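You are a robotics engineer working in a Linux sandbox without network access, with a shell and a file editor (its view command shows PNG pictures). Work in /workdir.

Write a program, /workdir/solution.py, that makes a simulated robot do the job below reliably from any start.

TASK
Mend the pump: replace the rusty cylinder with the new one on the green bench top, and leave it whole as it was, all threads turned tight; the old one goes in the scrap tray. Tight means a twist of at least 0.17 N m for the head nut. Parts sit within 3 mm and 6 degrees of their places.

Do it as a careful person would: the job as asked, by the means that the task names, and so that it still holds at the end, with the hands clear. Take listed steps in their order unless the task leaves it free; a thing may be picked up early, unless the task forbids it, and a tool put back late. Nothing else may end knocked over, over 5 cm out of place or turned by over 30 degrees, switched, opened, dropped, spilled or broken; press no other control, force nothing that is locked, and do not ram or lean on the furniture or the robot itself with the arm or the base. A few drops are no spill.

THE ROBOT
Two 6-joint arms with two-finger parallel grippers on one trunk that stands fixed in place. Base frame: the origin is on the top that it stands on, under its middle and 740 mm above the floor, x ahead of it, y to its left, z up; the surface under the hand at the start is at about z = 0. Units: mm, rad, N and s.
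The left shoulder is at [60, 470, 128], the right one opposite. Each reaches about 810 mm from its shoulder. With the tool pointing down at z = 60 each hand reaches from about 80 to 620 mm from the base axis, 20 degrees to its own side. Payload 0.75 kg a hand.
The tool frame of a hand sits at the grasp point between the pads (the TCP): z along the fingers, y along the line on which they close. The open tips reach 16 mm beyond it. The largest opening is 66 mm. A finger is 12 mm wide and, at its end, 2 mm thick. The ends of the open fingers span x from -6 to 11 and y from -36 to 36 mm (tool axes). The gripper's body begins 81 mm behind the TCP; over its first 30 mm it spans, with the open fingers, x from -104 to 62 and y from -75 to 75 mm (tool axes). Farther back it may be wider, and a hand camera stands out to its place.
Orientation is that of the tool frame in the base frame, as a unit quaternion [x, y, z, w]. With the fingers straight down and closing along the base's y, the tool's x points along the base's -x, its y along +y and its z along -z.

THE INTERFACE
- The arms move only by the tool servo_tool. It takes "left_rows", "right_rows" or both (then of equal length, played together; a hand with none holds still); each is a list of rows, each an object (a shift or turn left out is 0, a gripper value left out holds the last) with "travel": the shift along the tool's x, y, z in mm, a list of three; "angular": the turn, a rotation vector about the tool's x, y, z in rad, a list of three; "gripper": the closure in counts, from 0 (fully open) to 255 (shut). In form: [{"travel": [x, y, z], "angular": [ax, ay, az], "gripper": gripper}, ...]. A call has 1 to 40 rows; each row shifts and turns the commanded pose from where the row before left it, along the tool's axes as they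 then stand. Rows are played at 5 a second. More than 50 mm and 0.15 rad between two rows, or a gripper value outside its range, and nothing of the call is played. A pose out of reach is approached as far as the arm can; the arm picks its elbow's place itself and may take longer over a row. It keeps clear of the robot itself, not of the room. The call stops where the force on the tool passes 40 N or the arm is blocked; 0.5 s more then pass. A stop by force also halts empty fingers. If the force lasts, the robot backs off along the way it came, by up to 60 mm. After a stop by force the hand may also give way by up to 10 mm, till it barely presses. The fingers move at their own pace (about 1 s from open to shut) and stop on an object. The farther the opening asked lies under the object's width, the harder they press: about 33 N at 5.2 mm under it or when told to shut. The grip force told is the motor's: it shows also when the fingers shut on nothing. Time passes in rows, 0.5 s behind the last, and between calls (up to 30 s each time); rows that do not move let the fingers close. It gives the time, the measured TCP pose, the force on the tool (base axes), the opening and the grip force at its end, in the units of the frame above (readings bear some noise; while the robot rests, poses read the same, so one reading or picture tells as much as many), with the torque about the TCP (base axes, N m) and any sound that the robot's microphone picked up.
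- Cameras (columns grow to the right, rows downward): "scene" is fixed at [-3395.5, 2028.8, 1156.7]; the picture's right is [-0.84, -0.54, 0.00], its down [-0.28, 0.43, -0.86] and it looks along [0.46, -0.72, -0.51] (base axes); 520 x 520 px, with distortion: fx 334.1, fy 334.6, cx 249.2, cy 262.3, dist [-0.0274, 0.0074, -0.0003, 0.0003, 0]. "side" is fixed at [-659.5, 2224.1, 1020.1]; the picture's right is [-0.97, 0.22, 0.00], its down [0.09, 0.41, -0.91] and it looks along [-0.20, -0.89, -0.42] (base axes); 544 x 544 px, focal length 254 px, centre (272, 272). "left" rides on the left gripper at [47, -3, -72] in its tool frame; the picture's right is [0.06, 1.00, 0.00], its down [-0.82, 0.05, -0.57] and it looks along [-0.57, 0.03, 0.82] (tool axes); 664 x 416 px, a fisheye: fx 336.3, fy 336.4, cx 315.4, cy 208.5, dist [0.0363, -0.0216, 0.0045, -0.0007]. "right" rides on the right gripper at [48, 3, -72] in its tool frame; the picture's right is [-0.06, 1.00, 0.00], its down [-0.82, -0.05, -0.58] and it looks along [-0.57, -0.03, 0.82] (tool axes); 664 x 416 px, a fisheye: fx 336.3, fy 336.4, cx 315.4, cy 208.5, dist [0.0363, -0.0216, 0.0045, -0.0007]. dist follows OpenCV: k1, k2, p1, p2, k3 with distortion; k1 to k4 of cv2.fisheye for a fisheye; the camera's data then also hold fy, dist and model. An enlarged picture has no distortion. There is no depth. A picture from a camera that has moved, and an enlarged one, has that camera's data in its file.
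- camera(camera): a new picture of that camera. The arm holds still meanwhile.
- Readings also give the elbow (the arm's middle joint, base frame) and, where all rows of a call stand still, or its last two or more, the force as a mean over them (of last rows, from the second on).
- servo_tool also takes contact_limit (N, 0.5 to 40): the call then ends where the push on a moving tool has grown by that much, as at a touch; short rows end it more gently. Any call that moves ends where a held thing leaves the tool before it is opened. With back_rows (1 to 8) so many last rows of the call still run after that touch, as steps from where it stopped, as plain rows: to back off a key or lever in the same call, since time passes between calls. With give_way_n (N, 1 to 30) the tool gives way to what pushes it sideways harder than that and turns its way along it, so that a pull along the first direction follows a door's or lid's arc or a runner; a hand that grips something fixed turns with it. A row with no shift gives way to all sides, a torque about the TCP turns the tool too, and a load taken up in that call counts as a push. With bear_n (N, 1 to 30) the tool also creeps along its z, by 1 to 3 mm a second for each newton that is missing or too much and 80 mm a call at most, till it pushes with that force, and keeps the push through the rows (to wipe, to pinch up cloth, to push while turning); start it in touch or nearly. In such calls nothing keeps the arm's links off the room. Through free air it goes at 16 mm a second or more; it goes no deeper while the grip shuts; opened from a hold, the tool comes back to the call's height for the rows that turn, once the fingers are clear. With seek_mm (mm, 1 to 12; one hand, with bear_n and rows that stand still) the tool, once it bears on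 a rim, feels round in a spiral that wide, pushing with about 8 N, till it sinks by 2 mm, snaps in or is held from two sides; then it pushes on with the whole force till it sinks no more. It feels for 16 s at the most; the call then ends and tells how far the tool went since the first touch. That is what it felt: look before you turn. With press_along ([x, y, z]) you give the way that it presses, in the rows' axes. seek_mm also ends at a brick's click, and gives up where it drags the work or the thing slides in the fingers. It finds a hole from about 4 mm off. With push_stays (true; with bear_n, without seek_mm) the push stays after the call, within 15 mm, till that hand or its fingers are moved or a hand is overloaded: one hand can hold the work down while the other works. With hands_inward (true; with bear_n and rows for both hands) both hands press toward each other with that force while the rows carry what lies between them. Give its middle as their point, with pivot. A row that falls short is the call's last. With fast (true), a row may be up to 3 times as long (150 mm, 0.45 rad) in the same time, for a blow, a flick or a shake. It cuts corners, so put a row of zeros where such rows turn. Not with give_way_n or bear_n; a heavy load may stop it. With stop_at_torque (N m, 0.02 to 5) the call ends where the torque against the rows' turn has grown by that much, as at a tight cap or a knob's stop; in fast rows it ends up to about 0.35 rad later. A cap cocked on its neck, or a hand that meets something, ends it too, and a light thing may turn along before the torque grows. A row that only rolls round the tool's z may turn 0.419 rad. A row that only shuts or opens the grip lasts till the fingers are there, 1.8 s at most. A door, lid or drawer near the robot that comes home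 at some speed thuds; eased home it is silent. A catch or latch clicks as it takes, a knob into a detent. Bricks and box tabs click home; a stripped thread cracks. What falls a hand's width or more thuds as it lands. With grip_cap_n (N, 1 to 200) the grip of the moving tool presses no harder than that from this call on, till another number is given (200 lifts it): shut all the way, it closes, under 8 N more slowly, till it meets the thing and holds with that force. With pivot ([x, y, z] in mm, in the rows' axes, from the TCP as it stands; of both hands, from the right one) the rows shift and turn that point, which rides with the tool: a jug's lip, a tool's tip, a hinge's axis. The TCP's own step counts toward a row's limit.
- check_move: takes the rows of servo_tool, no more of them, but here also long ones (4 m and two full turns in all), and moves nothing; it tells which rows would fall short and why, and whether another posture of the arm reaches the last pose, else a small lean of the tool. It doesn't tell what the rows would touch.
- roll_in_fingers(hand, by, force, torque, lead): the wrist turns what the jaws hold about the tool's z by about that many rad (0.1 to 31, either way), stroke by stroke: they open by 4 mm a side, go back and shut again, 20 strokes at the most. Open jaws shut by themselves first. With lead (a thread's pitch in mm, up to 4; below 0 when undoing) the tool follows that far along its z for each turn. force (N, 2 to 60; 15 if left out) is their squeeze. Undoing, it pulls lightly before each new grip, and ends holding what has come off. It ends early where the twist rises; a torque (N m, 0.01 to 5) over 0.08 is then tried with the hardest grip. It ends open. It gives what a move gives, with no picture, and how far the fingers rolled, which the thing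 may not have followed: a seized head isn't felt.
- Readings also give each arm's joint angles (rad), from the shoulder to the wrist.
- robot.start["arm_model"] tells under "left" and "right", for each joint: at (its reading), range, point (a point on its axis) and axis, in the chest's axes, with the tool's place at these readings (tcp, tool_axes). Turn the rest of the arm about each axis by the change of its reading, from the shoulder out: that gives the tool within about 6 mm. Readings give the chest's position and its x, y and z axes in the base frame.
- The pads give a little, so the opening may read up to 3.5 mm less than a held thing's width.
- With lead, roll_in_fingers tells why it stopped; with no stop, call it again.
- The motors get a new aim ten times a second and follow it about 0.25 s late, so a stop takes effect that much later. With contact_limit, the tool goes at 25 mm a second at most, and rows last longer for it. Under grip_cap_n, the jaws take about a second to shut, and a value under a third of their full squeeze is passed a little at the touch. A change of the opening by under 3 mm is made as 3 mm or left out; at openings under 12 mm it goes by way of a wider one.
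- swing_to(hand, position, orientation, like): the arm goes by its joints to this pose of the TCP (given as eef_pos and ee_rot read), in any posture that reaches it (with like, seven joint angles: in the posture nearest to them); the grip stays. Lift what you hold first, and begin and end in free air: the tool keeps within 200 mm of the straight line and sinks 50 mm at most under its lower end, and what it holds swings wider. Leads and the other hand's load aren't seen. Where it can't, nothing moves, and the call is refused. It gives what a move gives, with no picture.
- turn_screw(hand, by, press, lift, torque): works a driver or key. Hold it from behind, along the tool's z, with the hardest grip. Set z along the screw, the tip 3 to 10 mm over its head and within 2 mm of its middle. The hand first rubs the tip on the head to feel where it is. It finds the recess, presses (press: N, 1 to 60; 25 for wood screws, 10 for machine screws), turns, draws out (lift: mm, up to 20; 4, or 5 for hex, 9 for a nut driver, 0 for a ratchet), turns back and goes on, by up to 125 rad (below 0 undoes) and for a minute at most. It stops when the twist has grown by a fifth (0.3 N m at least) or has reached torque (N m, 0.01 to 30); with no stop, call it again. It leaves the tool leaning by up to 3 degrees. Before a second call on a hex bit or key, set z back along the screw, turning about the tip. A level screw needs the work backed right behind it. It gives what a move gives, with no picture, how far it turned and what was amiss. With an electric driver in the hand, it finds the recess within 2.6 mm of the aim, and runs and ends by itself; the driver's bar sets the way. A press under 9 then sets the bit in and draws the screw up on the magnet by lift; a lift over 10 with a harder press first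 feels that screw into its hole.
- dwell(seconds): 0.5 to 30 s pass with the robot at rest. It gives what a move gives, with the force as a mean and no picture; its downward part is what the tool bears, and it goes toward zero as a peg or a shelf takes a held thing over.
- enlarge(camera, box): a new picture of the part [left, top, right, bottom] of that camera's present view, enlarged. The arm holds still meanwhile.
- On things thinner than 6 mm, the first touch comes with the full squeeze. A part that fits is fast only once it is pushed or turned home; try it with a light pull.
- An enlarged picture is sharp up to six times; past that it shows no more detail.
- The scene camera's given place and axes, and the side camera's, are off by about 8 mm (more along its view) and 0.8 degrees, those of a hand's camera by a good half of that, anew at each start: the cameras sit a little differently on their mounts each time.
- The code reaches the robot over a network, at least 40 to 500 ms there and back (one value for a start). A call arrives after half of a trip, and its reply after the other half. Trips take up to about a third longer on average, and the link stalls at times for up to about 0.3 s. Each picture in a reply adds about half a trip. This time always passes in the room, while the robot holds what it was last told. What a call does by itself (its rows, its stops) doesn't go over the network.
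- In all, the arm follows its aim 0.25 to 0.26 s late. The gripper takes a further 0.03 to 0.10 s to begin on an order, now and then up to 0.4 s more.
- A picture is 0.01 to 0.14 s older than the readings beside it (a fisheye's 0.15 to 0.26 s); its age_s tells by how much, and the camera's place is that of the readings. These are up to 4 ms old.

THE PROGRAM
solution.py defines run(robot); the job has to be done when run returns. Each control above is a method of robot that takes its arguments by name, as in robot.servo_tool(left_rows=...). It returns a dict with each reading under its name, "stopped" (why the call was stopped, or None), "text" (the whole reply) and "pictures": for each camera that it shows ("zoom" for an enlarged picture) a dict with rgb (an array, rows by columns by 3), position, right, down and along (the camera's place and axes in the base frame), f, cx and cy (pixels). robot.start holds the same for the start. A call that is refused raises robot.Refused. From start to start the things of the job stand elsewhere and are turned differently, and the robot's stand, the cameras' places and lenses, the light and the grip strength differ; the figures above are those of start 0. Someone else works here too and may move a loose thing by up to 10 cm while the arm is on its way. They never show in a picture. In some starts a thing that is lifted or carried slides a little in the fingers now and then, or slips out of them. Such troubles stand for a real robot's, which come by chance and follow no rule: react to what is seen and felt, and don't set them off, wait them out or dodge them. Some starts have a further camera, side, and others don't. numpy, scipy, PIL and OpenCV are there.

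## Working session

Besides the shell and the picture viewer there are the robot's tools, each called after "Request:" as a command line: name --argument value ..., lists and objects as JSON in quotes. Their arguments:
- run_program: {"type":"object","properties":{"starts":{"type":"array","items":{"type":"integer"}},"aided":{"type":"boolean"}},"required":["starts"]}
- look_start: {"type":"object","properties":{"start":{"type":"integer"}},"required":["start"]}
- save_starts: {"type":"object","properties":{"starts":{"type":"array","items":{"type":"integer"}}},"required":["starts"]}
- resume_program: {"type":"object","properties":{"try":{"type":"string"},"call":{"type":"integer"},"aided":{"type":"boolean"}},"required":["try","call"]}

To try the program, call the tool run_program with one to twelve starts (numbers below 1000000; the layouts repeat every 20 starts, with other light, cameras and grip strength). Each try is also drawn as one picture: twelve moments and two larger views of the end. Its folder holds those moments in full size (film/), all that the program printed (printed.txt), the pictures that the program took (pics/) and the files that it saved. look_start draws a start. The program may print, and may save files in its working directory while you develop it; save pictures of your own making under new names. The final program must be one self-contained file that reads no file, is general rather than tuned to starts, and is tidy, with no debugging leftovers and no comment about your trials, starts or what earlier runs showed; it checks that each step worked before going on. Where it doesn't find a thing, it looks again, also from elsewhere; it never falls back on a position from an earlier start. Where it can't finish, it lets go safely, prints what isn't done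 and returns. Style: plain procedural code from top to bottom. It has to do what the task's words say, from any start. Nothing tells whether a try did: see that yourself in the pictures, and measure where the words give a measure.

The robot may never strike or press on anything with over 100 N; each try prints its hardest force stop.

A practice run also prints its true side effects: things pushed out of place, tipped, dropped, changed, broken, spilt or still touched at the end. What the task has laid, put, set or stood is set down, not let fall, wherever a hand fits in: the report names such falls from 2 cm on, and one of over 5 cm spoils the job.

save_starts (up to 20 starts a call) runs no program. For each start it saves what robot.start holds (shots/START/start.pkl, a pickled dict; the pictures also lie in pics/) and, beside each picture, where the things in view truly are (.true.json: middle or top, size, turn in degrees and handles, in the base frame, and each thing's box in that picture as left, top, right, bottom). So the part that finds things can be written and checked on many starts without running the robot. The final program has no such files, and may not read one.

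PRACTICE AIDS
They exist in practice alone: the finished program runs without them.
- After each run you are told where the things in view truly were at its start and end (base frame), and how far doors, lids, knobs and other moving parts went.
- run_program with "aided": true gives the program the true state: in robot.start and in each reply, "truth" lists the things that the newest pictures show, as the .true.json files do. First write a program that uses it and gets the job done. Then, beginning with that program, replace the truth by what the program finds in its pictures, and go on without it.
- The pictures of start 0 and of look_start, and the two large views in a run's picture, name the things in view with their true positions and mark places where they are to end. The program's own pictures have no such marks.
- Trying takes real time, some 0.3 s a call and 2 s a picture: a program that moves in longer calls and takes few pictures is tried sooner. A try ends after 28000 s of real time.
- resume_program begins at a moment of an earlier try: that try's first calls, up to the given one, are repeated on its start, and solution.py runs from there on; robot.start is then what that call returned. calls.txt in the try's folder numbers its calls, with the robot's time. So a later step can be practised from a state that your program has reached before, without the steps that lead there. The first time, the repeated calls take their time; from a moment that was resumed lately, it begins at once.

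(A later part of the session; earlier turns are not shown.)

```bash
cd /workdir && sed -n 1400,1800p solution.py
```

```text
    options = []
    for turn in ROUND[::2]:
        poses = np.tile(turn @ lying, (len(places), 1, 1))
        poses[:, :3, 3] += places
        spare = spare_reach(arm, shifted(poses @ hold, z=50))
        least = np.min([room, spare, room_for(arm, hand_balls(66), poses @ hold, shape)], 0)
        swing = abs(heading(arm, poses[0] @ hold) - heading(arm, start)) if len(poses) else 0
        options += zip((costs + 0.4 * (35 - least).clip(0) ** 2 + 15 * swing)[least > 6], poses[least > 6])
    return [pose for _, pose in sorted(options, key=lambda option: option[0])]


def deliverable(arm, shape, hold, pose):
    """Whether the hand can carry a part from where it is to a pose."""
    start, end = backed(shape["pose"] @ hold, 30), pose @ hold
    if joints_for(arm, end, arm["zero"]) is None or room_for(arm, hand_balls(66), [backed(end, 70)], shape) < 0:
        return False
    way = route(arm, start, shifted(end, z=35), balls_with(shape, inv(hold), 66), shape)
    return reachable(arm, [*route(arm, tool_pose(arm), start, hand_balls(66)), *way, end, backed(end, 70), end])


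def first_deliverable(arm, shape, hold, poses):
    thinned = poses[:12] + poses[12:120:3] + poses[120::30]
    return next((pose for pose in thinned if deliverable(arm, shape, hold, pose)), None)


def set_down(arm, pose):
    """Lower the held part from above a pose until it rests there, and leave it."""
    load = arm["load"]
    check_grip(arm)
    move(arm, with_load(arm, shifted(pose, z=7)), pace=6)
    for depth in (2, 5, 8, 12):
        if press_to(arm, pose, depth) + depth > 1.5:
            break
    let_go(arm)
    draw_back(arm)
    if load["tumbled"]:
        come_to_rest(load, np.pi if load["kind"] == "pipe" and lowest(load) > CYLINDER_Z else 0.3)
    confirm(arm, load)


def bring_over(arm, pose, height=35):
    travel(arm, with_load(arm, shifted(pose, z=height)), pace=25)


def put_on(arm, seat, entry, beyond=3, watch=None):
    """Lower the held part onto its seat; its origin is at the height entry when it meets what guides it."""
    load, above = arm["load"], shifted(seat, z=entry - seat[2, 3])
    for _ in range(4):
        for height in (20, 5):
            move(arm, with_load(arm, shifted(above, z=height)), pace=6)
            check_grip(arm, watch and watch())
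        settle(arm, with_load(arm, shifted(above, z=4)), 0.4)
        press_to(arm, shifted(above, z=-4), 1, pace=1.5)
        check_grip(arm, watch and watch())
        if load["pose"][2, 3] < entry - 1.5 and tilt_of(load["pose"]) < 0.04:
            for push in (beyond, beyond + 5):
                if press_to(arm, seat, push, pace=3) < 2.5:
                    return
        move(arm, shifted(tool_pose(arm), z=max(entry + 8 - (tool_pose(arm) @ arm["grip"])[2, 3], 5)), pace=5)
    raise Setback(f"the {load['kind']} does not go on")


def leave_seated(arm):
    """Let go of a part on its seat, and look that it stays there."""
    load = arm["load"]
    let_go(arm)
    draw_back(arm)
    load["pose"] = upright(load["seat"][:3, 3], yaw_of(load["pose"]))
    confirm(arm, load)
    if not seated(load):
        raise Setback(f"the {load['kind']} does not sit right")


def face(arm, shape):
    """Of an upright part's like poses take one in which the hand gets at it; gives whether there is one."""
    poses, hold, balls = shape["pose"] @ shape["twins"], pinch(shape), hand_balls(ajar(shape["width"]))
    rooms = np.min([room_for(arm, balls, backed(poses @ hold, distance), shape) for distance in (0, 25, 50)], 0)
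    for index in np.argsort(-4 * shape["twins"][:, 0, 0] - rooms.clip(max=12)):
        if not shape["tumbled"] and rooms[index] > 2:
            if reachable(arm, approach(arm, {**shape, "pose": poses[index]}, hold)):
                shape["pose"] = poses[index]
                return True
    return False


# ---------------------------------------------------------------- parts that lie badly

LEANS = span(np.pi, np.pi / 24)[1:]


def holds_on(arm, shape):
    """The holds on a part that leave the hand room, in its axes: tool poses, widths, and what speaks against each."""
    spins = shape["twins"]
    if shape["kind"] == "pipe":
        spins = np.array([pose_of(turn=(spin, 0, 0)) @ turn for spin in LEANS[::2] for turn in TWOFOLD])
    lines = [(spin, shape["width"], 0) for spin in spins]
    if "thickness" in shape:
        lines += [(pose_of(turn=(side * np.pi / 2, 0, 0)), shape["thickness"], 10) for side in (-1, 1)]
    if "ends" in shape:
        at, width = shape["ends"]
        lines += [(turn @ upright((at, 0, 0), side * np.pi / 2), width, 8) for turn in TWOFOLD for side in (-1, 1)]
    steps = grid(span(shape["corners"][:, 0].max() // 40 * 30, 30), 0, (-1, 2, 5, 8, 12), 0, LEANS, 0)
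    ways = np.array([hand_at((x, 0, 0), 0, lean) @ pose_of((-PAD_X, 0, depth - TIP))
                     for x, _, depth, _, lean, _ in steps])
    alone, found = {**shape, "pose": np.eye(4)}, []
    for turn, width, dislike in lines:
        holds, balls = shifted(turn @ ways, z=shape["middle"]), hand_balls(ajar(width))
        tools = shape["pose"] @ holds
        good = (tools[:, 2, 2] < -0.45) & (np.abs(tools[:, 2, 1]) < 0.72) & (headroom(balls, tools) > -1)
        good[good] = gap_to(alone, carry(holds[good], hand_balls(width + 5)[:, :3])).min(1, initial=9) > 0
        if good.any():
            tools = tools[good]
            room = np.min([room_for(arm, balls, backed(tools, distance), shape) for distance in (0, 25, 50)], 0)
            costs = dislike + 0.2 * np.abs(steps[good, 0]) - 0.8 * steps[good, 2] - room.clip(max=12)
            costs += 15 * np.abs(tools[:, 2, 1]) + 20 * (1 + tools[:, 2, 2])
            found += [(hold, width, cost) for hold, cost in zip(holds[good][room > 1], costs[room > 1])]
    return found


def set_right(arms, shape, up, places):
    """Take a part however it lies and set it down, with its axis up as near to plumb as a hand can turn it.

    The function places gives the poses to choose from for an arm, a hold and a way to lie. Gives whether it was done.
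    """
    found = holds_on(arms[0], shape)
    if not found:
        return False
    for arm in arms:
        stand_by(arm)
    holds, widths, costs = map(np.array, zip(*found))
    tools = np.array([pose_of(turn=(roll, 0, 0)) @ hand_at((0, 0, 0), 0, lean)
                      for roll in (0, -0.75, 0.75) for lean in LEANS[(LEANS > -0.8) & (LEANS < 1.6)]])
    lying = tools @ inv(holds)[:, None]
    plumb = lying[..., 2, :3] @ up
    either = "reversible" in shape or not up[2]
    room = np.array([headroom(hand_balls(ajar(width)), tools) - lowest(shape, poses)
                     for width, poses in zip(widths, lying)])
    costs = costs[:, None] + 70 * np.arccos((np.abs(plumb) if either else plumb).clip(-1, 1))
    costs += 40 * np.abs(tools[:, 2, 1]) + 20 * (1 + tools[:, 2, 2]) - room.clip(max=4) + DICE.uniform(0, 3, room.shape)
    gets_at, failed = {}, np.zeros((2, *room.shape))
    for hold, tool in np.argwhere(room > -0.5)[np.argsort(costs[room > -0.5])]:
        for index, arm in enumerate(arms):
            if failed[index, :, tool].sum() > 1 or failed[index, hold].sum() > 3 or failed.sum() > 40 or arm["load"]:
                continue
            if (index, hold) not in gets_at:
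                gets_at[index, hold] = (joints_for(arm, shape["pose"] @ holds[hold], arm["zero"]) is not None
                                        and reachable(arm, approach(arm, shape, holds[hold])))
            if gets_at[index, hold]:
                place = first_deliverable(arm, shape, holds[hold], places(arm, holds[hold], lying[hold, tool]))
                failed[index, hold, tool] = 1
                if place is not None:
                    pick_up(arm, shape, holds[hold], widths[hold])
                    if shape["tumbled"] and place[2, 3] < CYLINDER_Z:
                        place = place @ holds[hold] @ arm["grip"]
                        place = shifted(place, z=-lowest(shape, place))
                    bring_over(arm, place)
                    set_down(arm, place)
                    stand_by(arm)
                    return True
    return False


def rearrange(user, shape):
    """Let either hand bring a part to a free place on the bench, and as near to upright as it can, for the user."""
    up = np.eye(3)[1 if shape["kind"] == "pipe" else 2]
    for next_user in (user, None) if shape["tumbled"] else (user,):
        if set_right((user, user["other"]), shape, up,
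                     lambda arm, hold, lying: free_places(arm, shape, hold, lying, next_user)):
            return
    lose(shape)
    raise Setback(f"the {shape['kind']} lies where no hand gets at it")


def uncover(arm, shape):
    """Put aside what has fallen on a part."""
    for other in present(arm["scene"], shape):
        points = outline({**other, "tumbled": True}, np.array([0, 0, 1e4]))[:, :3]
        under = min(gap_to(shape, points - (0, 0, depth)).min() for depth in (0, 2, 4)) < -1
        if under and "width" in other and other["state"] == "loose" and middle_of(other)[2] > middle_of(shape)[2] + 2:
            rearrange(arm, other)


def make_ready(arm, shape):
    """See that a hand can take a part by its usual hold."""
    for _ in range(4):
        if shape["state"] == "fixed" or shape.get("screwed"):
            return
        uncover(arm, shape)
        if face(arm, shape):
            return
        rearrange(arm, shape)
    raise Setback(f"the {shape['kind']} does not come to lie right")


# ---------------------------------------------------------------- nuts

STROKE = 3.8
SNUG, TIGHT = 0.08, 0.27


def rolls(angle):
    """Rows that turn the wrist alone, anticlockwise seen from above."""
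    count = int(abs(angle) / 0.41) + 1
    return [{"angular": [0, 0, -angle / count]}] * count


def turn_wrist(arm, rows, **options):
    """Play rows that only roll and grip."""
    arm["aim"] = arm["aim"] - np.eye(6)[5] * sum(row["angular"][2] for row in rows if "angular" in row)
    send(arm, rows, **options)


def rolls_to(arm, yaw):
    return rolls(yaw - heading(arm, tool_pose(arm)))


def first_yaw(arm):
    """Where an undoing stroke begins; the strokes keep the hand's bracket away from the trunk."""
    return -STROKE / 2 - 0.37 * arm["side"]


def on_stud(arm, nut, height):
    """A nut's pose so high over its seat, turned so that the camera sees the pump."""
    return upright(nut["seat"][:3, 3] + (0, 0, height), -arm["side"] * np.pi / 2)


def centre_on(arm, nut):
    """Set the open fingers round a nut on its stud."""
    target = nut["pose"] @ pinch(nut)
    turn_wrist(arm, rolls_to(arm, heading(arm, target)))
    move(arm, target, pace=5)
    look(arm)
    settle(arm, target)


def unscrew(arm, nut):
    """Turn a nut off its stud, and end holding it above."""
    nut["pose"], nut["state"] = upright(nut["pose"][:3, 3], first_yaw(arm)), "fixed"
    close_in(arm, nut, pinch(nut), nut["width"])
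    nut["state"], loose = "loose", counts(nut["width"] + 10)
    for strokes in (11, 3, 3):
        for _ in range(strokes):
            turn_wrist(arm, [{"gripper": 255}, *rolls(STROKE), {}, {"gripper": loose}, *rolls(-STROKE)])
        nut["pose"] = on_stud(arm, nut, THREAD)
        centre_on(arm, nut)
        grab(arm, nut, pinch(nut), nut["width"])
        held = tool_pose(arm)
        move(arm, shifted(held, z=5), pace=2, free=False)
        if tool_pose(arm)[2, 3] > held[2, 3] + 2.5:
            nut["screwed"] = False
            lift_off(arm)
            return
        let_go(arm)
        move(arm, on_stud(arm, nut, THREAD / 2) @ pinch(nut), pace=5)
        turn_wrist(arm, rolls_to(arm, first_yaw(arm)))
    raise Setback("a nut does not come off")


def start_nut(arm, nut):
    """Set the held nut on its stud and run it down to about a turn above its seat."""
    bring_over(arm, on_stud(arm, nut, STUD_TOP - NUT_Z), 20)
    put_on(arm, on_stud(arm, nut, THREAD), STUD_TOP, 1)
    let_go(arm)
    nut["screwed"], nut["twists"], loose = True, [], counts(nut["width"] + 10)
    for stroke in range(10):
        if stroke % 3 == 0:
            nut["pose"] = on_stud(arm, nut, THREAD - PITCH * (stroke + 0.5) * STROKE / (2 * np.pi))
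            centre_on(arm, nut)
        if stroke < 9:
            turn_wrist(arm, [*rolls_to(arm, first_yaw(arm) + STROKE), {"gripper": 255}])
            turn_wrist(arm, [*rolls(-STROKE), {}, {"gripper": loose}], stop_at_torque=0.2)


def twist(arm):
    """The torque with which the work resists a clockwise turn of the wrist."""
    name, reply = arm["name"], arm["reply"]
    return -Rotation.from_quat(reply[name + "_ee_rot"]).as_matrix()[:, 2] @ reply[name + "_ft_torque"]


def drawn_down(arm, nut):
    """Look from two sides whether a nut is down on the cover."""
    pictures, nut["pose"] = [], on_stud(arm, nut, 0)
    draw_back(arm, 45)
    for yaw in (0.9, 2.2):
        turn_wrist(arm, [*rolls_to(arm, -arm["side"] * yaw), {}, {}])
        pictures.append(look(arm))
    return spot(pictures, arm["scene"], nut) and seated(nut)


def tighten(arm, nut, goal):
    """Turn a nut on in small steps until the twist is so much over that of free running, and look that it is down."""
    twists, rise, snug = nut["twists"], 0, bool(nut["twists"])
    for _ in range(5):
        turn_wrist(arm, rolls_to(arm, first_yaw(arm) + STROKE))
        set_fingers(arm, 0)
        while rise < goal and heading(arm, tool_pose(arm)) > first_yaw(arm):
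            turn_wrist(arm, rolls(-0.07 if snug or rise > 0.16 else -0.15 if rise > 0.07 else -0.3))
            twists.append(twist(arm))
            rise = np.mean(twists[-2:]) - min(np.median(twists[:9]), 0.1)
        set_fingers(arm, nut["width"] + 16)
        if rise >= goal:
            break
    if rise < goal or not drawn_down(arm, nut):
        nut["pose"] = on_stud(arm, nut, 0)
        raise Setback("a nut does not draw down")


# ---------------------------------------------------------------- the steps

PIPE_LEAN = 0.25


def fetch(arm, shape):
    """Pick a part up by its usual hold."""
    make_ready(arm, shape)
    if shape.get("screwed"):
        unscrew(arm, shape)
    else:
        pick_up(arm, shape, pinch(shape))


def on_pump(shape):
    return shape["state"] != "riding" and carry(shape["pose"], shape["corners"])[:, 2].max() > CYLINDER_Z + 5


def put_aside(arm, shape):
    if shape.get("screwed"):
        shape["pose"] = on_stud(arm, shape, 0)
    make_ready(arm, shape)
    if on_pump(shape):
        place = first_deliverable(arm, shape, pinch(shape), free_places(arm, shape, pinch(shape)))
        if place is None:
            raise Trouble(f"there is no free place for the {shape['kind']}")
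        fetch(arm, shape)
        bring_over(arm, place)
        set_down(arm, place)


def pipe_rests(side, lying):
    """The poses of the pipe with its bar across the nuts of a head."""
    return [shifted(turn @ lying, *((0, side * HEAD_Y, NUT_Z + NUT_H + 5) - (turn @ lying)[:3, 3])) for turn in TWOFOLD]


def park_pipe(near, far):
    """Pull the pipe out of both ports, or take it from where it has fallen, and hang it on the good head's nuts."""
    pipe, side = far["scene"]["pipe"], far["side"]
    rest = pipe_rests(side, np.eye(4))[0]
    for _ in range(4):
        miss = np.abs(pipe["pose"][:3, 3] - rest[:3, 3])
        if not pipe["tumbled"] and (miss < (20, 10, 4)).all() and abs(pipe["pose"][1, 0]) < 0.3:
            return
        if seated(pipe):
            pipe["pose"] = upright(pipe["pose"][:3, 3], -side * np.pi / 2)
            pick_up(far, pipe, pinch(pipe, PIPE_LEAN))
            move(far, shifted(tool_pose(far), y=side * 50, z=10))
            bring_over(far, rest, 12)
            set_down(far, rest)
        elif not set_right((far, near), pipe, np.eye(3)[2], lambda arm, hold, lying: pipe_rests(side, lying)):
            rearrange(far, pipe)
    raise Setback("the pipe does not come to hang")


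def strip_head(near, far):
    """Put the parts above the rusty cylinder on the bench."""
    scene, side = near["scene"], near["side"]
    nuts = [("nut", side, end) for end in (-1, 1)]
    for name in nuts + [(kind, side) for kind in ("cover", "gasket", "valve", "plate")]:
        if on_pump(scene[name]):
            put_aside(near, scene[name])


def scrap_cylinder(near, far):
    """Take the rusty cylinder off its piston and stand it in the tray."""
    old, tray = near["scene"]["cylinder", near["side"]], near["scene"]["tray"]
    if (np.abs(carry(inv(tray["pose"]), middle_of(old))) < (35, 25, 36)).all():
        return
    make_ready(near, old)
    poses = upright((*tray["pose"][:2, 3], 4)) @ ROUND
    rooms = room_for(near, hand_balls(66), poses @ pinch(old), old)
    order = np.argsort([abs(heading(near, pose)) - room for pose, room in zip(poses, rooms.clip(max=20))])
    place = first_deliverable(near, old, pinch(old), list(poses[order]))
    if place is None:
        raise Trouble("the tray is out of reach")
    fetch(near, old)
    bring_over(near, place, 90)
    confirm(near, tray)
    set_down(near, upright((*tray["pose"][:2, 3], 4), yaw_of(place)))


def cylinder_way(arm, seat):
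    """A cylinder comes down beside the studs and passes between them, with the fingers above their tops."""
    beside = shifted(seat, y=arm["side"] * 75)
    return [shifted(beside, z=STUD_TOP + 20 - CYLINDER_Z), shifted(beside, z=68), shifted(seat, z=68)]


def plan_cylinder(arms, new):
    """Choose the hand, its lean and its yaws with which the new cylinder gets from the bench onto the piston."""
    options = []
    for arm in () if new["tumbled"] else arms:
        for lean in (0, 0.2, 0.35, 0.5, 0.6):
            hold = pinch(new, lean)
```

```bash
cd /workdir && sed -n 1800,2045p solution.py
```

```text
            hold = pinch(new, lean)
            seat = upright(new["seat"][:3, 3], -arm["side"] * 0.6 * (lean > 0))
            way = [pose @ hold for pose in (*cylinder_way(arm, seat), seat)]
            if any(joints_for(arm, pose, arm["joints"]) is None for pose in way):
                continue
            poses = upright(new["pose"][:3, 3]) @ ROUND
            rooms = room_for(arm, hand_balls(66), poses @ hold, new)
            for index in np.argsort([5 * abs(heading(arm, pose) + arm["side"]) for pose in poses] - rooms.clip(max=35)):
                start = shifted(poses[index] @ hold, z=30)
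                if rooms[index] > 0 and joints_for(arm, start, arm["joints"]) is not None and reachable(arm, [
                        *approach(arm, {**new, "pose": poses[index]}, hold),
                        *route(arm, start, way[0], balls_with(new, inv(hold), 66), new), *way[1:]]):
                    merit = min(rooms[index], 20) - 30 * lean + 5 * (arm is arms[0])
                    options.append((merit, arm, hold, poses[index], seat))
                    break
    return max(options, key=lambda option: option[0])[1:] if options else None


def fit_cylinder(near, far):
    """Bring the new cylinder onto the piston."""
    new = near["scene"]["new"]
    if seated(new):
        return
    uncover(near, new)
    plan = plan_cylinder((near, far), new)
    if plan is None:
        rearrange(near, new)
        raise Setback("the new cylinder had to be stood elsewhere")
    arm, hold, new["pose"], seat = plan
    pick_up(arm, new, hold)
    first, *way = cylinder_way(arm, seat)
    bring_over(arm, first, 0)
    for pose in way:
        check_grip(arm)
        move(arm, with_load(arm, pose), pace=12)
    put_on(arm, seat, PISTON_TOP - 1)
    leave_seated(arm)
    move(arm, shifted(tool_pose(arm), y=arm["side"] * 50, z=60))


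def build_head(near, far):
    """Put the valve plate, the valve, the gasket and the cover back."""
    entries = {"plate": STUD_TOP - 1, "valve": PLATE_Z + 4, "gasket": STUD_TOP - 1, "cover": STUD_TOP - 5}
    for kind, entry in entries.items():
        shape = near["scene"][kind, near["side"]]
        if shape["state"] != "riding" and not seated(shape):
            fetch(near, shape)
            bring_over(near, upright((*shape["seat"][:2, 3], entry)), 20)
            put_on(near, shape["seat"], entry)
            leave_seated(near)
        if kind in ("cover", "gasket") and shape["state"] == "loose":
            shape["state"] = "fixed"


def fit_nuts(near, far):
    """Bring both nuts down on the cover before either is made tight."""
    for end, goal in ((-1, SNUG), (1, TIGHT), (-1, TIGHT)):
        nut = near["scene"]["nut", near["side"], end]
        reached = nut.get("reached", 0)
        if reached < goal:
            nut["reached"] = 0
            if reached:
                close_in(near, nut, pinch(nut), nut["width"])
            else:
                fetch(near, nut)
                start_nut(near, nut)
            tighten(near, nut, goal)
            nut["reached"] = goal


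def watch_pipe(arm):
    """Two pictures of the ports from either side of the pump."""
    side, pictures = arm["side"], []
    views = [hand_at((-90, side * 200, 300), -side * 1.15, 0.55), hand_at((110, side * 200, 300), -side * 2.1, 0.5)]
    for view in sorted(views, key=lambda view: norm(gap(tool_pose(arm), view)[:3])):
        if norm(gap(tool_pose(arm), view)[:3]) > 20:
            move(arm, *between(arm, tool_pose(arm), view), pace=45)
        pictures.append(look(arm))
    return pictures


def fit_pipe(near, far):
    """One hand brings the pipe over the ports while the other watches its legs."""
    scene, side = far["scene"], far["side"]
    pipe = scene["pipe"]
    ports = np.array([scene["gasket", end]["pose"][:2, 3] for end in (side, -side)])
    seat = upright((*ports.mean(0), PIPE_Z), np.arctan2(*(ports[1] - ports[0])[::-1]))
    if seated(pipe):
        return
    park_pipe(near, far)
    pipe["pose"] = max(pipe["pose"] @ TWOFOLD, key=lambda pose: pose[0, 0])
    pick_up(far, pipe, pinch(pipe, PIPE_LEAN))
    high = shifted(seat, z=STUD_TOP + 22 + LEG - PIPE_Z)
    bring_over(far, shifted(high, y=side * 50), 0)
    move(far, with_load(far, high))
    put_on(far, seat, PORT_TOP + LEG, 12, lambda: watch_pipe(near))
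    let_go(far)
    draw_back(far)
    pipe["pose"] = seat
    if not (spot(watch_pipe(near), scene, pipe) and seated(pipe)):
        lose(pipe)
        raise Setback("the pipe does not sit right")


# ---------------------------------------------------------------- the job

def withdraw(arm):
    """Take a hand out of whatever it was at."""
    tool = tool_pose(arm)
    if tool[2, 3] < 280 and min(room_for(arm, balls_of(arm), [tool]), headroom(balls_of(arm), tool)) < 20:
        if arm["load"]:
            lift_off(arm)
        else:
            set_fingers(arm, min(arm["opening"] + 14, 66))
            follow(arm, joint_path(arm, [backed(tool, 50)], 12) or [arm["joints"]] * 2)
    stand_by(arm)


def lay_down(arm):
    """Put down what a hand holds, as level as it can be without a new grip."""
    load, hold = arm["load"], inv(arm["grip"])
    check_grip(arm)
    if load["kind"] == "pipe" and not load["tumbled"]:
        places = pipe_rests(-rusty_side(arm["scene"]), np.eye(4))
    else:
        places = free_places(arm, load, hold, hand_at((0, 0, 0)) @ arm["grip"] if load["tumbled"] else np.eye(4))
    place = first_deliverable(arm, load, hold, places)
    if place is None:
        raise Trouble(f"there is no free place for the {load['kind']}")
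    bring_over(arm, place)
    set_down(arm, place)


def find_again(arms, shape):
    """Search for a lost thing; a gasket or a valve may be hidden by the part that fell with it."""
    scene, point = arms[0]["scene"], middle_of(shape)
    mate = scene.get(({"gasket": "cover", "valve": "plate"}.get(shape["kind"]), arms[0]["side"]))
    if shape["kind"] == "gasket" and seated(mate):
        shape.update(pose=mate["pose"], state="loose", tumbled=False)
    elif not hunt(arms, shape, point):
        covered = mate and (shape["kind"] == "gasket" or mate["tumbled"])
        if covered:
            point = middle_of(mate)
            rearrange(arms[0], mate)
        if not (covered and hunt(arms, shape, point)):
            hunt_everywhere(arms, shape)
    together = mate and norm(middle_of(shape) - middle_of(shape, mate["pose"])) < 2
    if together and not (shape["tumbled"] or mate["tumbled"]):
        stack(*((shape, mate) if shape["kind"] == "gasket" else (mate, shape)))
    if shape["kind"] == "nut":
        shape["screwed"] = on_pump(shape) and norm((shape["pose"] - shape["seat"])[:2, 3]) < 3


def recover(arms):
    """Get both hands clear, put what they hold where nothing lost may lie, and find all that is lost."""
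    things = sorted(arms[0]["scene"].values(), key=lambda shape: shape["kind"] in ("gasket", "valve"))
    for arm in arms:
        withdraw(arm)
    for arm in arms:
        if arm["load"]:
            for shape in things:
                if shape["state"] == "lost":
                    hunt(arms, shape, middle_of(shape))
            stand_by(arm["other"])
            lay_down(arm)
    for shape in things:
        if shape["state"] == "lost":
            find_again(arms, shape)
    for arm in arms:
        stand_by(arm)


def persist(step, arms):
    """Do a step, and after each setback take it up again from how things then are.

    The step is given the arm near the rusty head and then the far one.
    """
    arms = sorted(arms, key=lambda arm: arm["side"] != rusty_side(arm["scene"]))
    for attempt in range(10):
        try:
            if attempt:
                recover(arms)
            return step(*arms)
        except Setback as setback:
            print(f"Setback: {setback}.")
    raise Trouble("there were too many setbacks")


def take_stock(*arms):
    """Find the pump, its rusty head, the tray and the new cylinder."""
    scene, views = arms[0]["scene"], []
    for arm in arms:
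        stand_by(arm)
    for arm in arms:
        views.append(survey(arm))
        map_bench(arm, views[-1], [scene["body"]])
    old = scene["cylinder", max((-1, 1), key=lambda side: rustiness(scene, views[0] + views[1], side))]
    old["warm"] = True
    for name, shape in (("tray", tray_shape(np.eye(4))), ("new", {**cylinder_shape(old["seat"]), "mirrors": True})):
        scene[name], shape["state"] = shape, "lost"
        if not any(see_standing(scene, pictures, shape) for pictures in (views[0] + views[1], *views)):
            hunt_everywhere(arms, shape)
        map_bench(arms[0], [], [shape])


def new_arms(robot):
    scene = whole_pump()
    bench = {"bare": np.zeros(CELLS.shape[:2], bool), "free": np.zeros(CELLS.shape[:2]), "wall": np.inf}
    arms = [new_arm(robot, name, scene, bench) for name in ("left", "right")]
    arms[0]["other"], arms[1]["other"] = arms[::-1]
    return arms


def clear_hand(arm):
    """Take a hand away from the work; what it still holds goes to a free place, or else down until it touches."""
    for attempt in range(3):
        try:
            withdraw(arm)
            if arm["load"] and attempt == 0:
                lay_down(arm)
            elif arm["load"]:
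                rows = rows_through(arm, joint_path(arm, [shifted(tool_pose(arm), z=-300)], 10) or [])
                note_readings(arm, arm["robot"].servo_tool(**{arm["name"] + "_rows": rows[:40]}, contact_limit=12))
                arm["aim"] = arm["joints"]
                let_go(arm)
            return withdraw(arm)
        except Exception as error:
            print(f"The {arm['name']} hand is not yet clear: {error}.")


def run(robot):
    arms = new_arms(robot)
    steps = [take_stock, park_pipe, strip_head, scrap_cylinder, fit_cylinder, build_head, fit_nuts, fit_pipe]
    try:
        while steps:
            persist(steps[0], arms)
            del steps[0]
        print("The pump is mended.")
    except Exception as error:
        print(f"Stopped: {error}. Not done: " + ", ".join(step.__name__.replace("_", " ") for step in steps) + ".")
    for arm in arms:
        clear_hand(arm)
```

Request:
run_program --starts '[200,201,202,203,204,205]'

```text
start 200: the program ran to its end; ended at 1021 s after 541 calls; force stops 0; side effects: none; picture: runs/050_start200/film.png
truly, at the start (base frame, mm): cylinder middle [357.0, 84.0, 25.0], turned -99.0 degrees; valve plate middle [175.0, 75.0, 154.0], turned -90.0 degrees; head gasket middle [175.0, 75.0, 160.0], turned -90.0 degrees; head cover middle [175.0, 75.0, 176.0], turned -90.0 degrees; cylinder middle [175.0, -115.0, 125.0], turned -90.0 degrees; valve plate middle [175.0, -115.0, 154.0], turned -90.0 degrees; head gasket middle [175.0, -115.0, 160.0], turned -90.0 degrees; head cover middle [175.0, -115.0, 175.0], turned -90.0 degrees; copper pipe middle [175.0, -20.0, 203.0], turned -90.0 degrees; head nut middle [136.0, 75.0, 194.0], turned -90.0 degrees; head nut middle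 [214.0, 75.0, 194.0], turned -90.0 degrees; head nut middle [214.0, -115.0, 194.0], turned -90.0 degrees; rusty cylinder middle [175.0, 75.0, 125.0], turned -90.0 degrees; pump scrap top [317.0, 217.0, 4.0], turned -122.0 degrees; scrap tray middle [317.0, 217.0, 13.0], turned -122.0 degrees; leaflet middle [387.0, -242.0, 133.0], turned -88.0 degrees
truly, at the end (base frame, mm): cylinder middle [175.0, 75.0, 125.0], turned -54.0 degrees; valve plate middle [175.0, 76.0, 154.0], turned -90.0 degrees; head gasket middle [174.0, 74.0, 160.0], turned -90.0 degrees; head cover middle [174.0, 74.0, 175.0], turned -90.0 degrees; cylinder middle [175.0, -115.0, 125.0], turned -90.0 degrees; valve plate middle [175.0, -115.0, 154.0], turned -90.0 degrees; head gasket middle [175.0, -115.0, 160.0], turned -90.0 degrees; head cover middle [175.0, -115.0, 175.0], turned -90.0 degrees; copper pipe middle [174.0, -20.0, 203.0], turned -90.0 degrees; head nut middle [136.0, 75.0, 194.0], turned -14.0 degrees; head nut middle [214.0, 75.0, 194.0], turned -10.0 degrees; head nut middle [136.0, -115.0, 194.0], turned -90.0 degrees; head nut middle [214.0, -115.0, 194.0], turned -90.0 degrees; rusty cylinder middle [317.0, 218.0, 29.0], turned -90.0 degrees; pump scrap top [317.0, 217.0, 4.0], turned -122.0 degrees; leaflet middle [387.0, -242.0, 133.0], turned -88.0 degrees
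The pump is mended.

start 201: the program ran to its end; ended at 1336 s after 616 calls; force stops 0; side effects: none; picture: runs/050_start201/film.png
truly, at the start (base frame, mm): cylinder middle [179.0, -219.0, 25.0], turned 48.0 degrees; valve plate middle [125.0, 125.0, 154.0], turned -90.0 degrees; head gasket middle [125.0, 125.0, 160.0], turned -90.0 degrees; head cover middle [125.0, 125.0, 176.0], turned -90.0 degrees; cylinder middle [125.0, -65.0, 125.0], turned -90.0 degrees; valve plate middle [125.0, -65.0, 154.0], turned -90.0 degrees; head gasket middle [125.0, -65.0, 160.0], turned -90.0 degrees; head cover middle [125.0, -65.0, 175.0], turned -90.0 degrees; copper pipe middle [125.0, 30.0, 203.0], turned -90.0 degrees; head nut middle [164.0, 125.0, 194.0], turned -90.0 degrees; rusty cylinder middle [125.0, 125.0, 125.0], turned -90.0 degrees; pump scrap top [213.0, 317.0, 4.0], turned -95.0 degrees; leaflet middle [339.0, -265.0, 133.0], turned -90.0 degrees; scrap tray middle [213.0, 317.0, 13.0], turned -95.0 degrees
truly, at the end (base frame, mm): cylinder middle [125.0, 125.0, 125.0], turned 37.0 degrees; valve plate middle [125.0, 125.0, 154.0], turned -90.0 degrees; head gasket middle [126.0, 124.0, 160.0], turned -90.0 degrees; head cover middle [126.0, 124.0, 175.0], turned -90.0 degrees; cylinder middle [125.0, -65.0, 125.0], turned -90.0 degrees; valve plate middle [125.0, -65.0, 154.0], turned -90.0 degrees; head gasket middle [125.0, -65.0, 160.0], turned -90.0 degrees; head cover middle [125.0, -65.0, 175.0], turned -90.0 degrees; copper pipe middle [125.0, 30.0, 203.0], turned -90.0 degrees; head nut middle [86.0, 125.0, 194.0], turned 0.0 degrees; head nut middle [164.0, 125.0, 194.0], turned -1.0 degrees; head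 nut middle [86.0, -65.0, 194.0], turned -90.0 degrees; head nut middle [164.0, -65.0, 194.0], turned -90.0 degrees; rusty cylinder middle [213.0, 317.0, 29.0], turned -90.0 degrees; pump scrap top [213.0, 317.0, 4.0], turned -95.0 degrees; leaflet middle [339.0, -265.0, 133.0], turned -90.0 degrees
Setback: the plate slipped out of the fingers.
Setback: the nut is not where it was.
The pump is mended.

start 202: the program ran to its end; ended at 1094 s after 586 calls; force stops 0; side effects: none; picture: runs/050_start202/film.png
truly, at the start (base frame, mm): cylinder middle [114.0, -326.0, 25.0], turned -97.0 degrees; valve plate middle [175.0, 25.0, 154.0], turned -90.0 degrees; head gasket middle [175.0, 25.0, 160.0], turned -90.0 degrees; head cover middle [175.0, 25.0, 176.0], turned -90.0 degrees; cylinder middle [175.0, -165.0, 125.0], turned -90.0 degrees; valve plate middle [175.0, -165.0, 154.0], turned -90.0 degrees; head gasket middle [175.0, -165.0, 160.0], turned -90.0 degrees; head cover middle [175.0, -165.0, 175.0], turned -90.0 degrees; copper pipe middle [175.0, -70.0, 203.0], turned -90.0 degrees; head nut middle [214.0, 25.0, 194.0], turned -90.0 degrees; head nut middle [136.0, -165.0, 194.0], turned -90.0 degrees; head nut middle [214.0, -165.0, 194.0], turned -90.0 degrees; rusty cylinder middle [175.0, 25.0, 125.0], turned -90.0 degrees; pump scrap top [139.0, 223.0, 4.0], turned -111.0 degrees; leaflet middle [369.0, -326.0, 133.0], turned -96.0 degrees; chip shield middle [200.0, 640.0, 29.0], turned 0.0 degrees
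truly, at the end (base frame, mm): cylinder middle [175.0, 25.0, 125.0], turned 173.0 degrees; valve plate middle [175.0, 25.0, 154.0], turned -90.0 degrees; head gasket middle [174.0, 25.0, 160.0], turned -90.0 degrees; head cover middle [176.0, 25.0, 175.0], turned -90.0 degrees; cylinder middle [175.0, -165.0, 125.0], turned -90.0 degrees; valve plate middle [175.0, -165.0, 154.0], turned -90.0 degrees; head gasket middle [175.0, -165.0, 160.0], turned -90.0 degrees; head cover middle [175.0, -165.0, 175.0], turned -90.0 degrees; copper pipe middle [176.0, -69.0, 203.0], turned -90.0 degrees; head nut middle [214.0, 25.0, 194.0], turned 44.0 degrees; head nut middle [136.0, -165.0, 194.0], turned -90.0 degrees; head nut middle [214.0, -165.0, 194.0], turned -90.0 degrees; rusty cylinder middle [140.0, 222.0, 29.0], turned -91.0 degrees; pump scrap top [139.0, 223.0, 4.0], turned -111.0 degrees; leaflet middle [369.0, -326.0, 133.0], turned -96.0 degrees; scrap tray middle [139.0, 223.0, 13.0], turned -111.0 degrees
Setback: the pipe slipped out of the fingers.
The pump is mended.

start 203: the program ran to its end; ended at 1079 s after 540 calls; force stops 0; side effects: none; picture: runs/050_start203/film.png
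truly, at the start (base frame, mm): cylinder middle [187.0, -297.0, 25.0], turned -50.0 degrees; valve plate middle [125.0, 75.0, 154.0], turned -90.0 degrees; head gasket middle [125.0, 75.0, 160.0], turned -90.0 degrees; head cover middle [125.0, 75.0, 176.0], turned -90.0 degrees; cylinder middle [125.0, -115.0, 125.0], turned -90.0 degrees; valve plate middle [125.0, -115.0, 154.0], turned -90.0 degrees; head gasket middle [125.0, -115.0, 160.0], turned -90.0 degrees; head cover middle [125.0, -115.0, 175.0], turned -90.0 degrees; copper pipe middle [125.0, -20.0, 203.0], turned -90.0 degrees; head nut middle [86.0, 75.0, 194.0], turned -90.0 degrees; head nut middle [164.0, 75.0, 194.0], turned -90.0 degrees; head nut middle [86.0, -115.0, 194.0], turned -90.0 degrees; head nut middle [164.0, -115.0, 194.0], turned -90.0 degrees; rusty cylinder middle [125.0, 75.0, 125.0], turned -90.0 degrees; pump scrap top [46.0, 237.0, 4.0], turned -54.0 degrees; leaflet middle [343.0, -218.0, 133.0], turned -91.0 degrees
truly, at the end (base frame, mm): cylinder middle [125.0, 76.0, 125.0], turned -15.0 degrees; valve plate middle [125.0, 74.0, 154.0], turned -90.0 degrees; head gasket middle [125.0, 75.0, 160.0], turned -90.0 degrees; head cover middle [125.0, 75.0, 175.0], turned -90.0 degrees; cylinder middle [125.0, -115.0, 125.0], turned -90.0 degrees; valve plate middle [125.0, -115.0, 154.0], turned -90.0 degrees; head gasket middle [125.0, -115.0, 160.0], turned -90.0 degrees; head cover middle [125.0, -115.0, 175.0], turned -90.0 degrees; copper pipe middle [125.0, -19.0, 203.0], turned -90.0 degrees; head nut middle [86.0, 75.0, 194.0], turned -16.0 degrees; head nut middle [164.0, 75.0, 194.0], turned 50.0 degrees; head nut middle [86.0, -115.0, 194.0], turned -90.0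 degrees; head nut middle [164.0, -115.0, 194.0], turned -90.0 degrees; rusty cylinder middle [47.0, 235.0, 29.0], turned -45.0 degrees; pump scrap top [46.0, 237.0, 4.0], turned -54.0 degrees; leaflet middle [343.0, -218.0, 133.0], turned -91.0 degrees
The pump is mended.

start 204: the program ran to its end; ended at 1088 s after 596 calls; force stops 0; side effects: none; picture: runs/050_start204/film.png
truly, at the start (base frame, mm): cylinder middle [164.0, -298.0, 25.0], turned 40.0 degrees; valve plate middle [125.0, 75.0, 154.0], turned -90.0 degrees; head gasket middle [125.0, 75.0, 160.0], turned -90.0 degrees; head cover middle [125.0, 75.0, 176.0], turned -90.0 degrees; cylinder middle [125.0, -115.0, 125.0], turned -90.0 degrees; valve plate middle [125.0, -115.0, 154.0], turned -90.0 degrees; head gasket middle [125.0, -115.0, 160.0], turned -90.0 degrees; head cover middle [125.0, -115.0, 175.0], turned -90.0 degrees; copper pipe middle [125.0, -20.0, 203.0], turned -90.0 degrees; head nut middle [86.0, 75.0, 194.0], turned -90.0 degrees; head nut middle [164.0, 75.0, 194.0], turned -90.0 degrees; head nut middle [86.0, -115.0, 194.0], turned -90.0 degrees; head nut middle [164.0, -115.0, 194.0], turned -90.0 degrees; rusty cylinder middle [125.0, 75.0, 125.0], turned -90.0 degrees; pump scrap top [111.0, 282.0, 4.0], turned -121.0 degrees; leaflet middle [321.0, -326.0, 133.0], turned -91.0 degrees
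truly, at the end (base frame, mm): cylinder middle [125.0, 75.0, 125.0], turned -34.0 degrees; valve plate middle [126.0, 75.0, 154.0], turned -89.0 degrees; head gasket middle [125.0, 74.0, 160.0], turned -90.0 degrees; head cover middle [125.0, 74.0, 175.0], turned -90.0 degrees; cylinder middle [125.0, -115.0, 125.0], turned -90.0 degrees; valve plate middle [125.0, -115.0, 154.0], turned -90.0 degrees; head gasket middle [125.0, -115.0, 160.0], turned -90.0 degrees; head cover middle [125.0, -115.0, 175.0], turned -90.0 degrees; copper pipe middle [125.0, -20.0, 203.0], turned -90.0 degrees; head nut middle [86.0, 75.0, 194.0], turned 9.0 degrees; head nut middle [164.0, 75.0, 194.0], turned -9.0 degrees; head nut middle [86.0, -115.0, 194.0], turned -90.0 degrees; head nut middle [164.0, -115.0, 194.0], turned -90.0 degrees; rusty cylinder middle [112.0, 281.0, 29.0], turned -90.0 degrees; pump scrap top [111.0, 282.0, 4.0], turned -121.0 degrees; leaflet middle [321.0, -326.0, 133.0], turned -91.0 degrees
Setback: the cylinder is not where it was.
The pump is mended.

start 205: the program ran to its end; ended at 1318 s after 640 calls; force stops 0; side effects: none; picture: runs/050_start205/film.png
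truly, at the start (base frame, mm): cylinder middle [91.0, -277.0, 25.0], turned 2.0 degrees; valve plate middle [125.0, 125.0, 154.0], turned -90.0 degrees; head gasket middle [125.0, 125.0, 160.0], turned -90.0 degrees; head cover middle [125.0, 125.0, 176.0], turned -90.0 degrees; cylinder middle [125.0, -65.0, 125.0], turned -90.0 degrees; valve plate middle [125.0, -65.0, 154.0], turned -90.0 degrees; head gasket middle [125.0, -65.0, 160.0], turned -90.0 degrees; head cover middle [125.0, -65.0, 175.0], turned -90.0 degrees; copper pipe middle [125.0, 30.0, 203.0], turned -90.0 degrees; head nut middle [86.0, 125.0, 194.0], turned -90.0 degrees; head nut middle [164.0, 125.0, 194.0], turned -90.0 degrees; head nut middle [86.0, -65.0, 194.0], turned -90.0 degrees; head nut middle [164.0, -65.0, 194.0], turned -90.0 degrees; rusty cylinder middle [125.0, 125.0, 125.0], turned -90.0 degrees; pump scrap top [273.0, 291.0, 4.0], turned -56.0 degrees; leaflet middle [316.0, -221.0, 133.0], turned -86.0 degrees
truly, at the end (base frame, mm): cylinder middle [125.0, 124.0, 125.0], turned 66.0 degrees; valve plate middle [125.0, 125.0, 154.0], turned -90.0 degrees; head gasket middle [125.0, 125.0, 160.0], turned -90.0 degrees; head cover middle [125.0, 125.0, 175.0], turned -90.0 degrees; cylinder middle [125.0, -65.0, 125.0], turned -90.0 degrees; valve plate middle [125.0, -65.0, 154.0], turned -90.0 degrees; head gasket middle [125.0, -65.0, 160.0], turned -90.0 degrees; head cover middle [125.0, -65.0, 175.0], turned -90.0 degrees; copper pipe middle [125.0, 29.0, 203.0], turned -90.0 degrees; head nut middle [86.0, 125.0, 194.0], turned 12.0 degrees; head nut middle [164.0, 125.0, 194.0], turned -49.0 degrees; head nut middle [86.0, -65.0, 194.0], turned -90.0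 degrees; head nut middle [164.0, -65.0, 194.0], turned -90.0 degrees; rusty cylinder middle [272.0, 290.0, 29.0], turned -92.0 degrees; pump scrap top [273.0, 291.0, 4.0], turned -56.0 degrees; leaflet middle [316.0, -221.0, 133.0], turned -86.0 degrees
Setback: stopped in row 1 (left hand): the held thing left the tool; the commanded pose is now the measured one.
The pump is mended.
```

View /workdir/runs/050_start205/film.png

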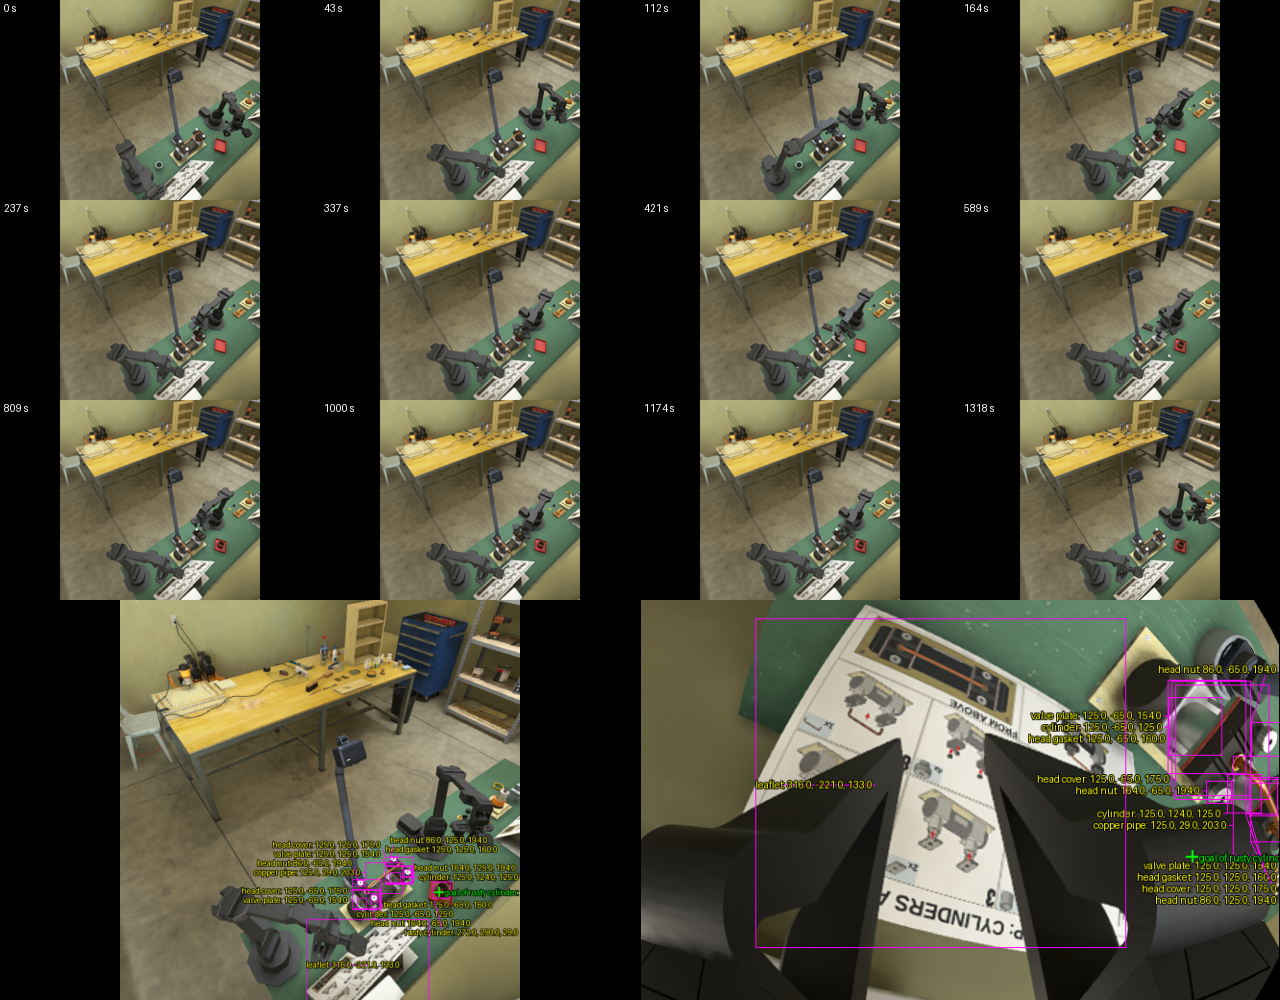

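```bash
cd /workdir && ls runs/050_start205 && grep -n -i "left the tool\|thud\|crack" runs/050_start20*/calls.txt | cut -c1-260 | head -20; head -c 600 runs/050_start205/calls.txt
```

```text
calls.txt
film
film.png
pics
printed.txt
solution.py
1 2.7 s servo_tool
2 5.7 s servo_tool
3 8.8 s servo_tool
4 9.0 s camera
5 15.6 s servo_tool
6 15.8 s camera
7 19.5 s servo_tool
8 19.9 s camera
9 23.7 s servo_tool
10 23.9 s camera
11 27.4 s servo_tool
12 27.7 s camera
13 29.9 s servo_tool
14 30.1 s camera
15 33.3 s servo_tool
16 33.5 s camera
17 37.7 s servo_tool
18 37.9 s camera
19 43.2 s servo_tool
20 46.4 s servo_tool
21 46.6 s camera
22 53.0 s servo_tool
23 53.2 s camera
24 56.9 s servo_tool
25 57.1 s camera
26 60.8 s servo_tool
27 61.0 s camera
28 64.3 s servo_tool
29 64.5 s camera
30 66.8 s servo_tool
31 67.1 s camera
32 70.1 s servo_to
```

```bash
cd /workdir && ls runs/050_start205/pics | grep png | wc -l; ls runs/050_start205/pics | head -8; ls runs/050_start205/film; python3 - <<'P'
import re
L=[l.split() for l in open('/workdir/runs/050_start205/calls.txt')]
prev=0
out=[]
for l in L:
    t=float(l[1]); out.append(f"{l[0]}:{l[3][:2]}{t-prev:.1f}"+("["+" ".join(l[4:])+"]" if len(l)>4 else "")); prev=t
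print(" ".join(out[330:]))
P
```

```text
126
000_left.json
000_left.png
000_right.json
000_right.png
000_scene.json
000_scene.png
000_side.json
000_side.png
00_0s.png
01_43s.png
02_112s.png
03_164s.png
04_237s.png
05_337s.png
06_421s.png
07_589s.png
08_809s.png
09_1000s.png
10_1174s.png
11_1318s.png
331:se3.5 332:se3.3 333:se1.1 334:se1.6 335:ca0.2 336:se3.4 337:se3.4 338:se3.7 339:se3.3 340:se3.5 341:se3.3 342:se1.1 343:se1.5 344:ca0.2 345:se1.7 346:se1.5 347:se2.4 348:se1.3 349:se0.9 350:se0.9 351:se0.9 352:se1.0 353:se0.9 354:se0.9 355:se0.9 356:se0.9 357:se0.9 358:se0.9 359:se1.1 360:se0.9 361:se0.9 362:se1.4 363:se2.7 364:se1.5 365:se0.9 366:se0.9 367:se0.9 368:se0.9 369:se0.9 370:se0.9 371:se0.9 372:se1.3 373:se2.3 374:se1.5 375:ca0.2 376:se2.1 377:ca0.2 378:ch0.6 379:se5.6 380:ca0.2 381:se2.4 382:ca0.2 383:se2.3 384:se1.5 385:se2.0 386:se1.5 387:se1.9 388:se2.4 389:ca0.1 390:se6.8 391:se1.5 392:ca0.2 393:se2.1 394:ca0.2 395:se1.7 396:se1.6 397:se1.5 398:se2.5 399:ca0.2 400:se1.7 401:se1.7 402:se1.7 403:se1.0 404:se1.5 405:ca0.2 406:se3.5 407:se3.3 408:se3.5 409:se3.3 410:se3.5 411:se3.3 412:se1.3 413:se1.6 414:ca0.2 415:se1.7 416:se1.5 417:se1.7 418:se3.1 419:se3.3 420:se3.5 421:se3.3 422:se3.5 423:se3.3 424:se1.2 425:se1.5 426:ca0.2 427:se2.1 428:se1.5 429:se1.5 430:se3.1 431:se3.3 432:se3.7 433:se3.3 434:se3.7 435:se3.3 436:se1.1 437:se1.5 438:ca0.2 439:se1.7 440:se2.4 441:se1.3 442:se0.9 443:se0.9 444:se0.9 445:se0.9 446:se0.9 447:se1.0 448:se0.9 449:se0.9 450:se0.9 451:se1.0 452:se0.9 453:se0.9 454:se0.9 455:se0.9 456:se1.5 457:se2.8 458:se1.7 459:se0.9 460:se1.1 461:se0.9 462:se0.9 463:se1.1 464:se0.9 465:se1.6 466:se1.5 467:se2.4 468:se3.3 469:se4.5 470:ca0.2 471:se2.4 472:ca0.2 473:se2.2 474:se1.5 475:se1.6 476:se1.5 477:se1.7 478:se5.7 479:se5.7 480:se6.1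 481:se5.7 482:se5.8 483:se5.7 484:se5.7 485:se5.8 486:se5.7 487:se5.7 488:se5.7 489:se1.1 490:se1.5 491:ca0.2 492:se1.7 493:se1.5 494:se1.5 495:se1.3 496:se1.9 497:se1.9 498:se1.7 499:ca0.2 500:se1.7 501:se1.5 502:ca0.2 503:se2.2 504:ca0.2 505:se1.7 506:se1.5 507:se1.5 508:se2.8 509:ca0.1 510:se1.7 511:se1.6 512:se1.3 513:se0.9 514:se1.5 515:ca0.2 516:se1.7 517:se3.5 518:se3.2 519:se3.7 520:se3.4 521:se3.5 522:se3.3 523:se1.2 524:se1.5 525:ca0.2 526:se1.7 527:se3.1 528:se3.3 529:se3.5 530:se3.3 531:se3.5 532:se3.3 533:se1.3 534:se1.6 535:ca0.2 536:se1.7 537:se1.5 538:se3.1 539:se3.3 540:se3.5 541:se3.3 542:se3.5 543:se3.3 544:se1.1 545:se1.5 546:ca0.2 547:se1.7 548:se2.3 549:se1.3 550:se0.9 551:se1.0 552:se0.9 553:se0.9 554:se0.9 555:se0.9 556:se0.9 557:se0.9 558:se0.9 559:se0.9 560:se0.9 561:se1.0 562:se0.9 563:se0.9 564:se1.3 565:se2.7 566:se1.3 567:se0.9 568:se1.0 569:se0.9 570:se1.0 571:se0.8 572:se1.0 573:se0.9 574:se0.9 575:se0.9 576:se0.9 577:se0.9 578:se1.3 579:se2.3 580:se1.9 581:ca0.2 582:se2.1 583:ca0.2 584:se3.5 585:ca0.2 586:se2.4 587:ca0.2 588:se2.4 589:se1.7 590:se2.4 591:se1.3 592:se0.9 593:se0.9 594:se1.7 595:se2.3 596:se2.4 597:ca0.2 598:se2.1 599:ca0.2 600:se4.8 601:se4.5 602:ca0.2 603:se2.4 604:ca0.2 605:se2.4 606:se1.5 607:se1.5 608:se1.6 609:se1.8 610:se1.3 611:se1.9 612:se3.1 613:ca0.2 614:se5.1 615:se1.7 616:se1.7 617:se4.2 618:ca0.1 619:se3.3 620:ca0.3 621:se2.5 622:ca0.2 623:se3.3 624:ca0.2 625:se2.1 626:se1.5 627:se1.5 628:se2.5 629:ca0.3 630:se3.3 631:ca0.2 632:se3.5 633:se1.5 634:se1.8 635:se2.7 636:ca0.2 637:se3.3 638:ca0.2 639:se4.7 640:se4.3
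```

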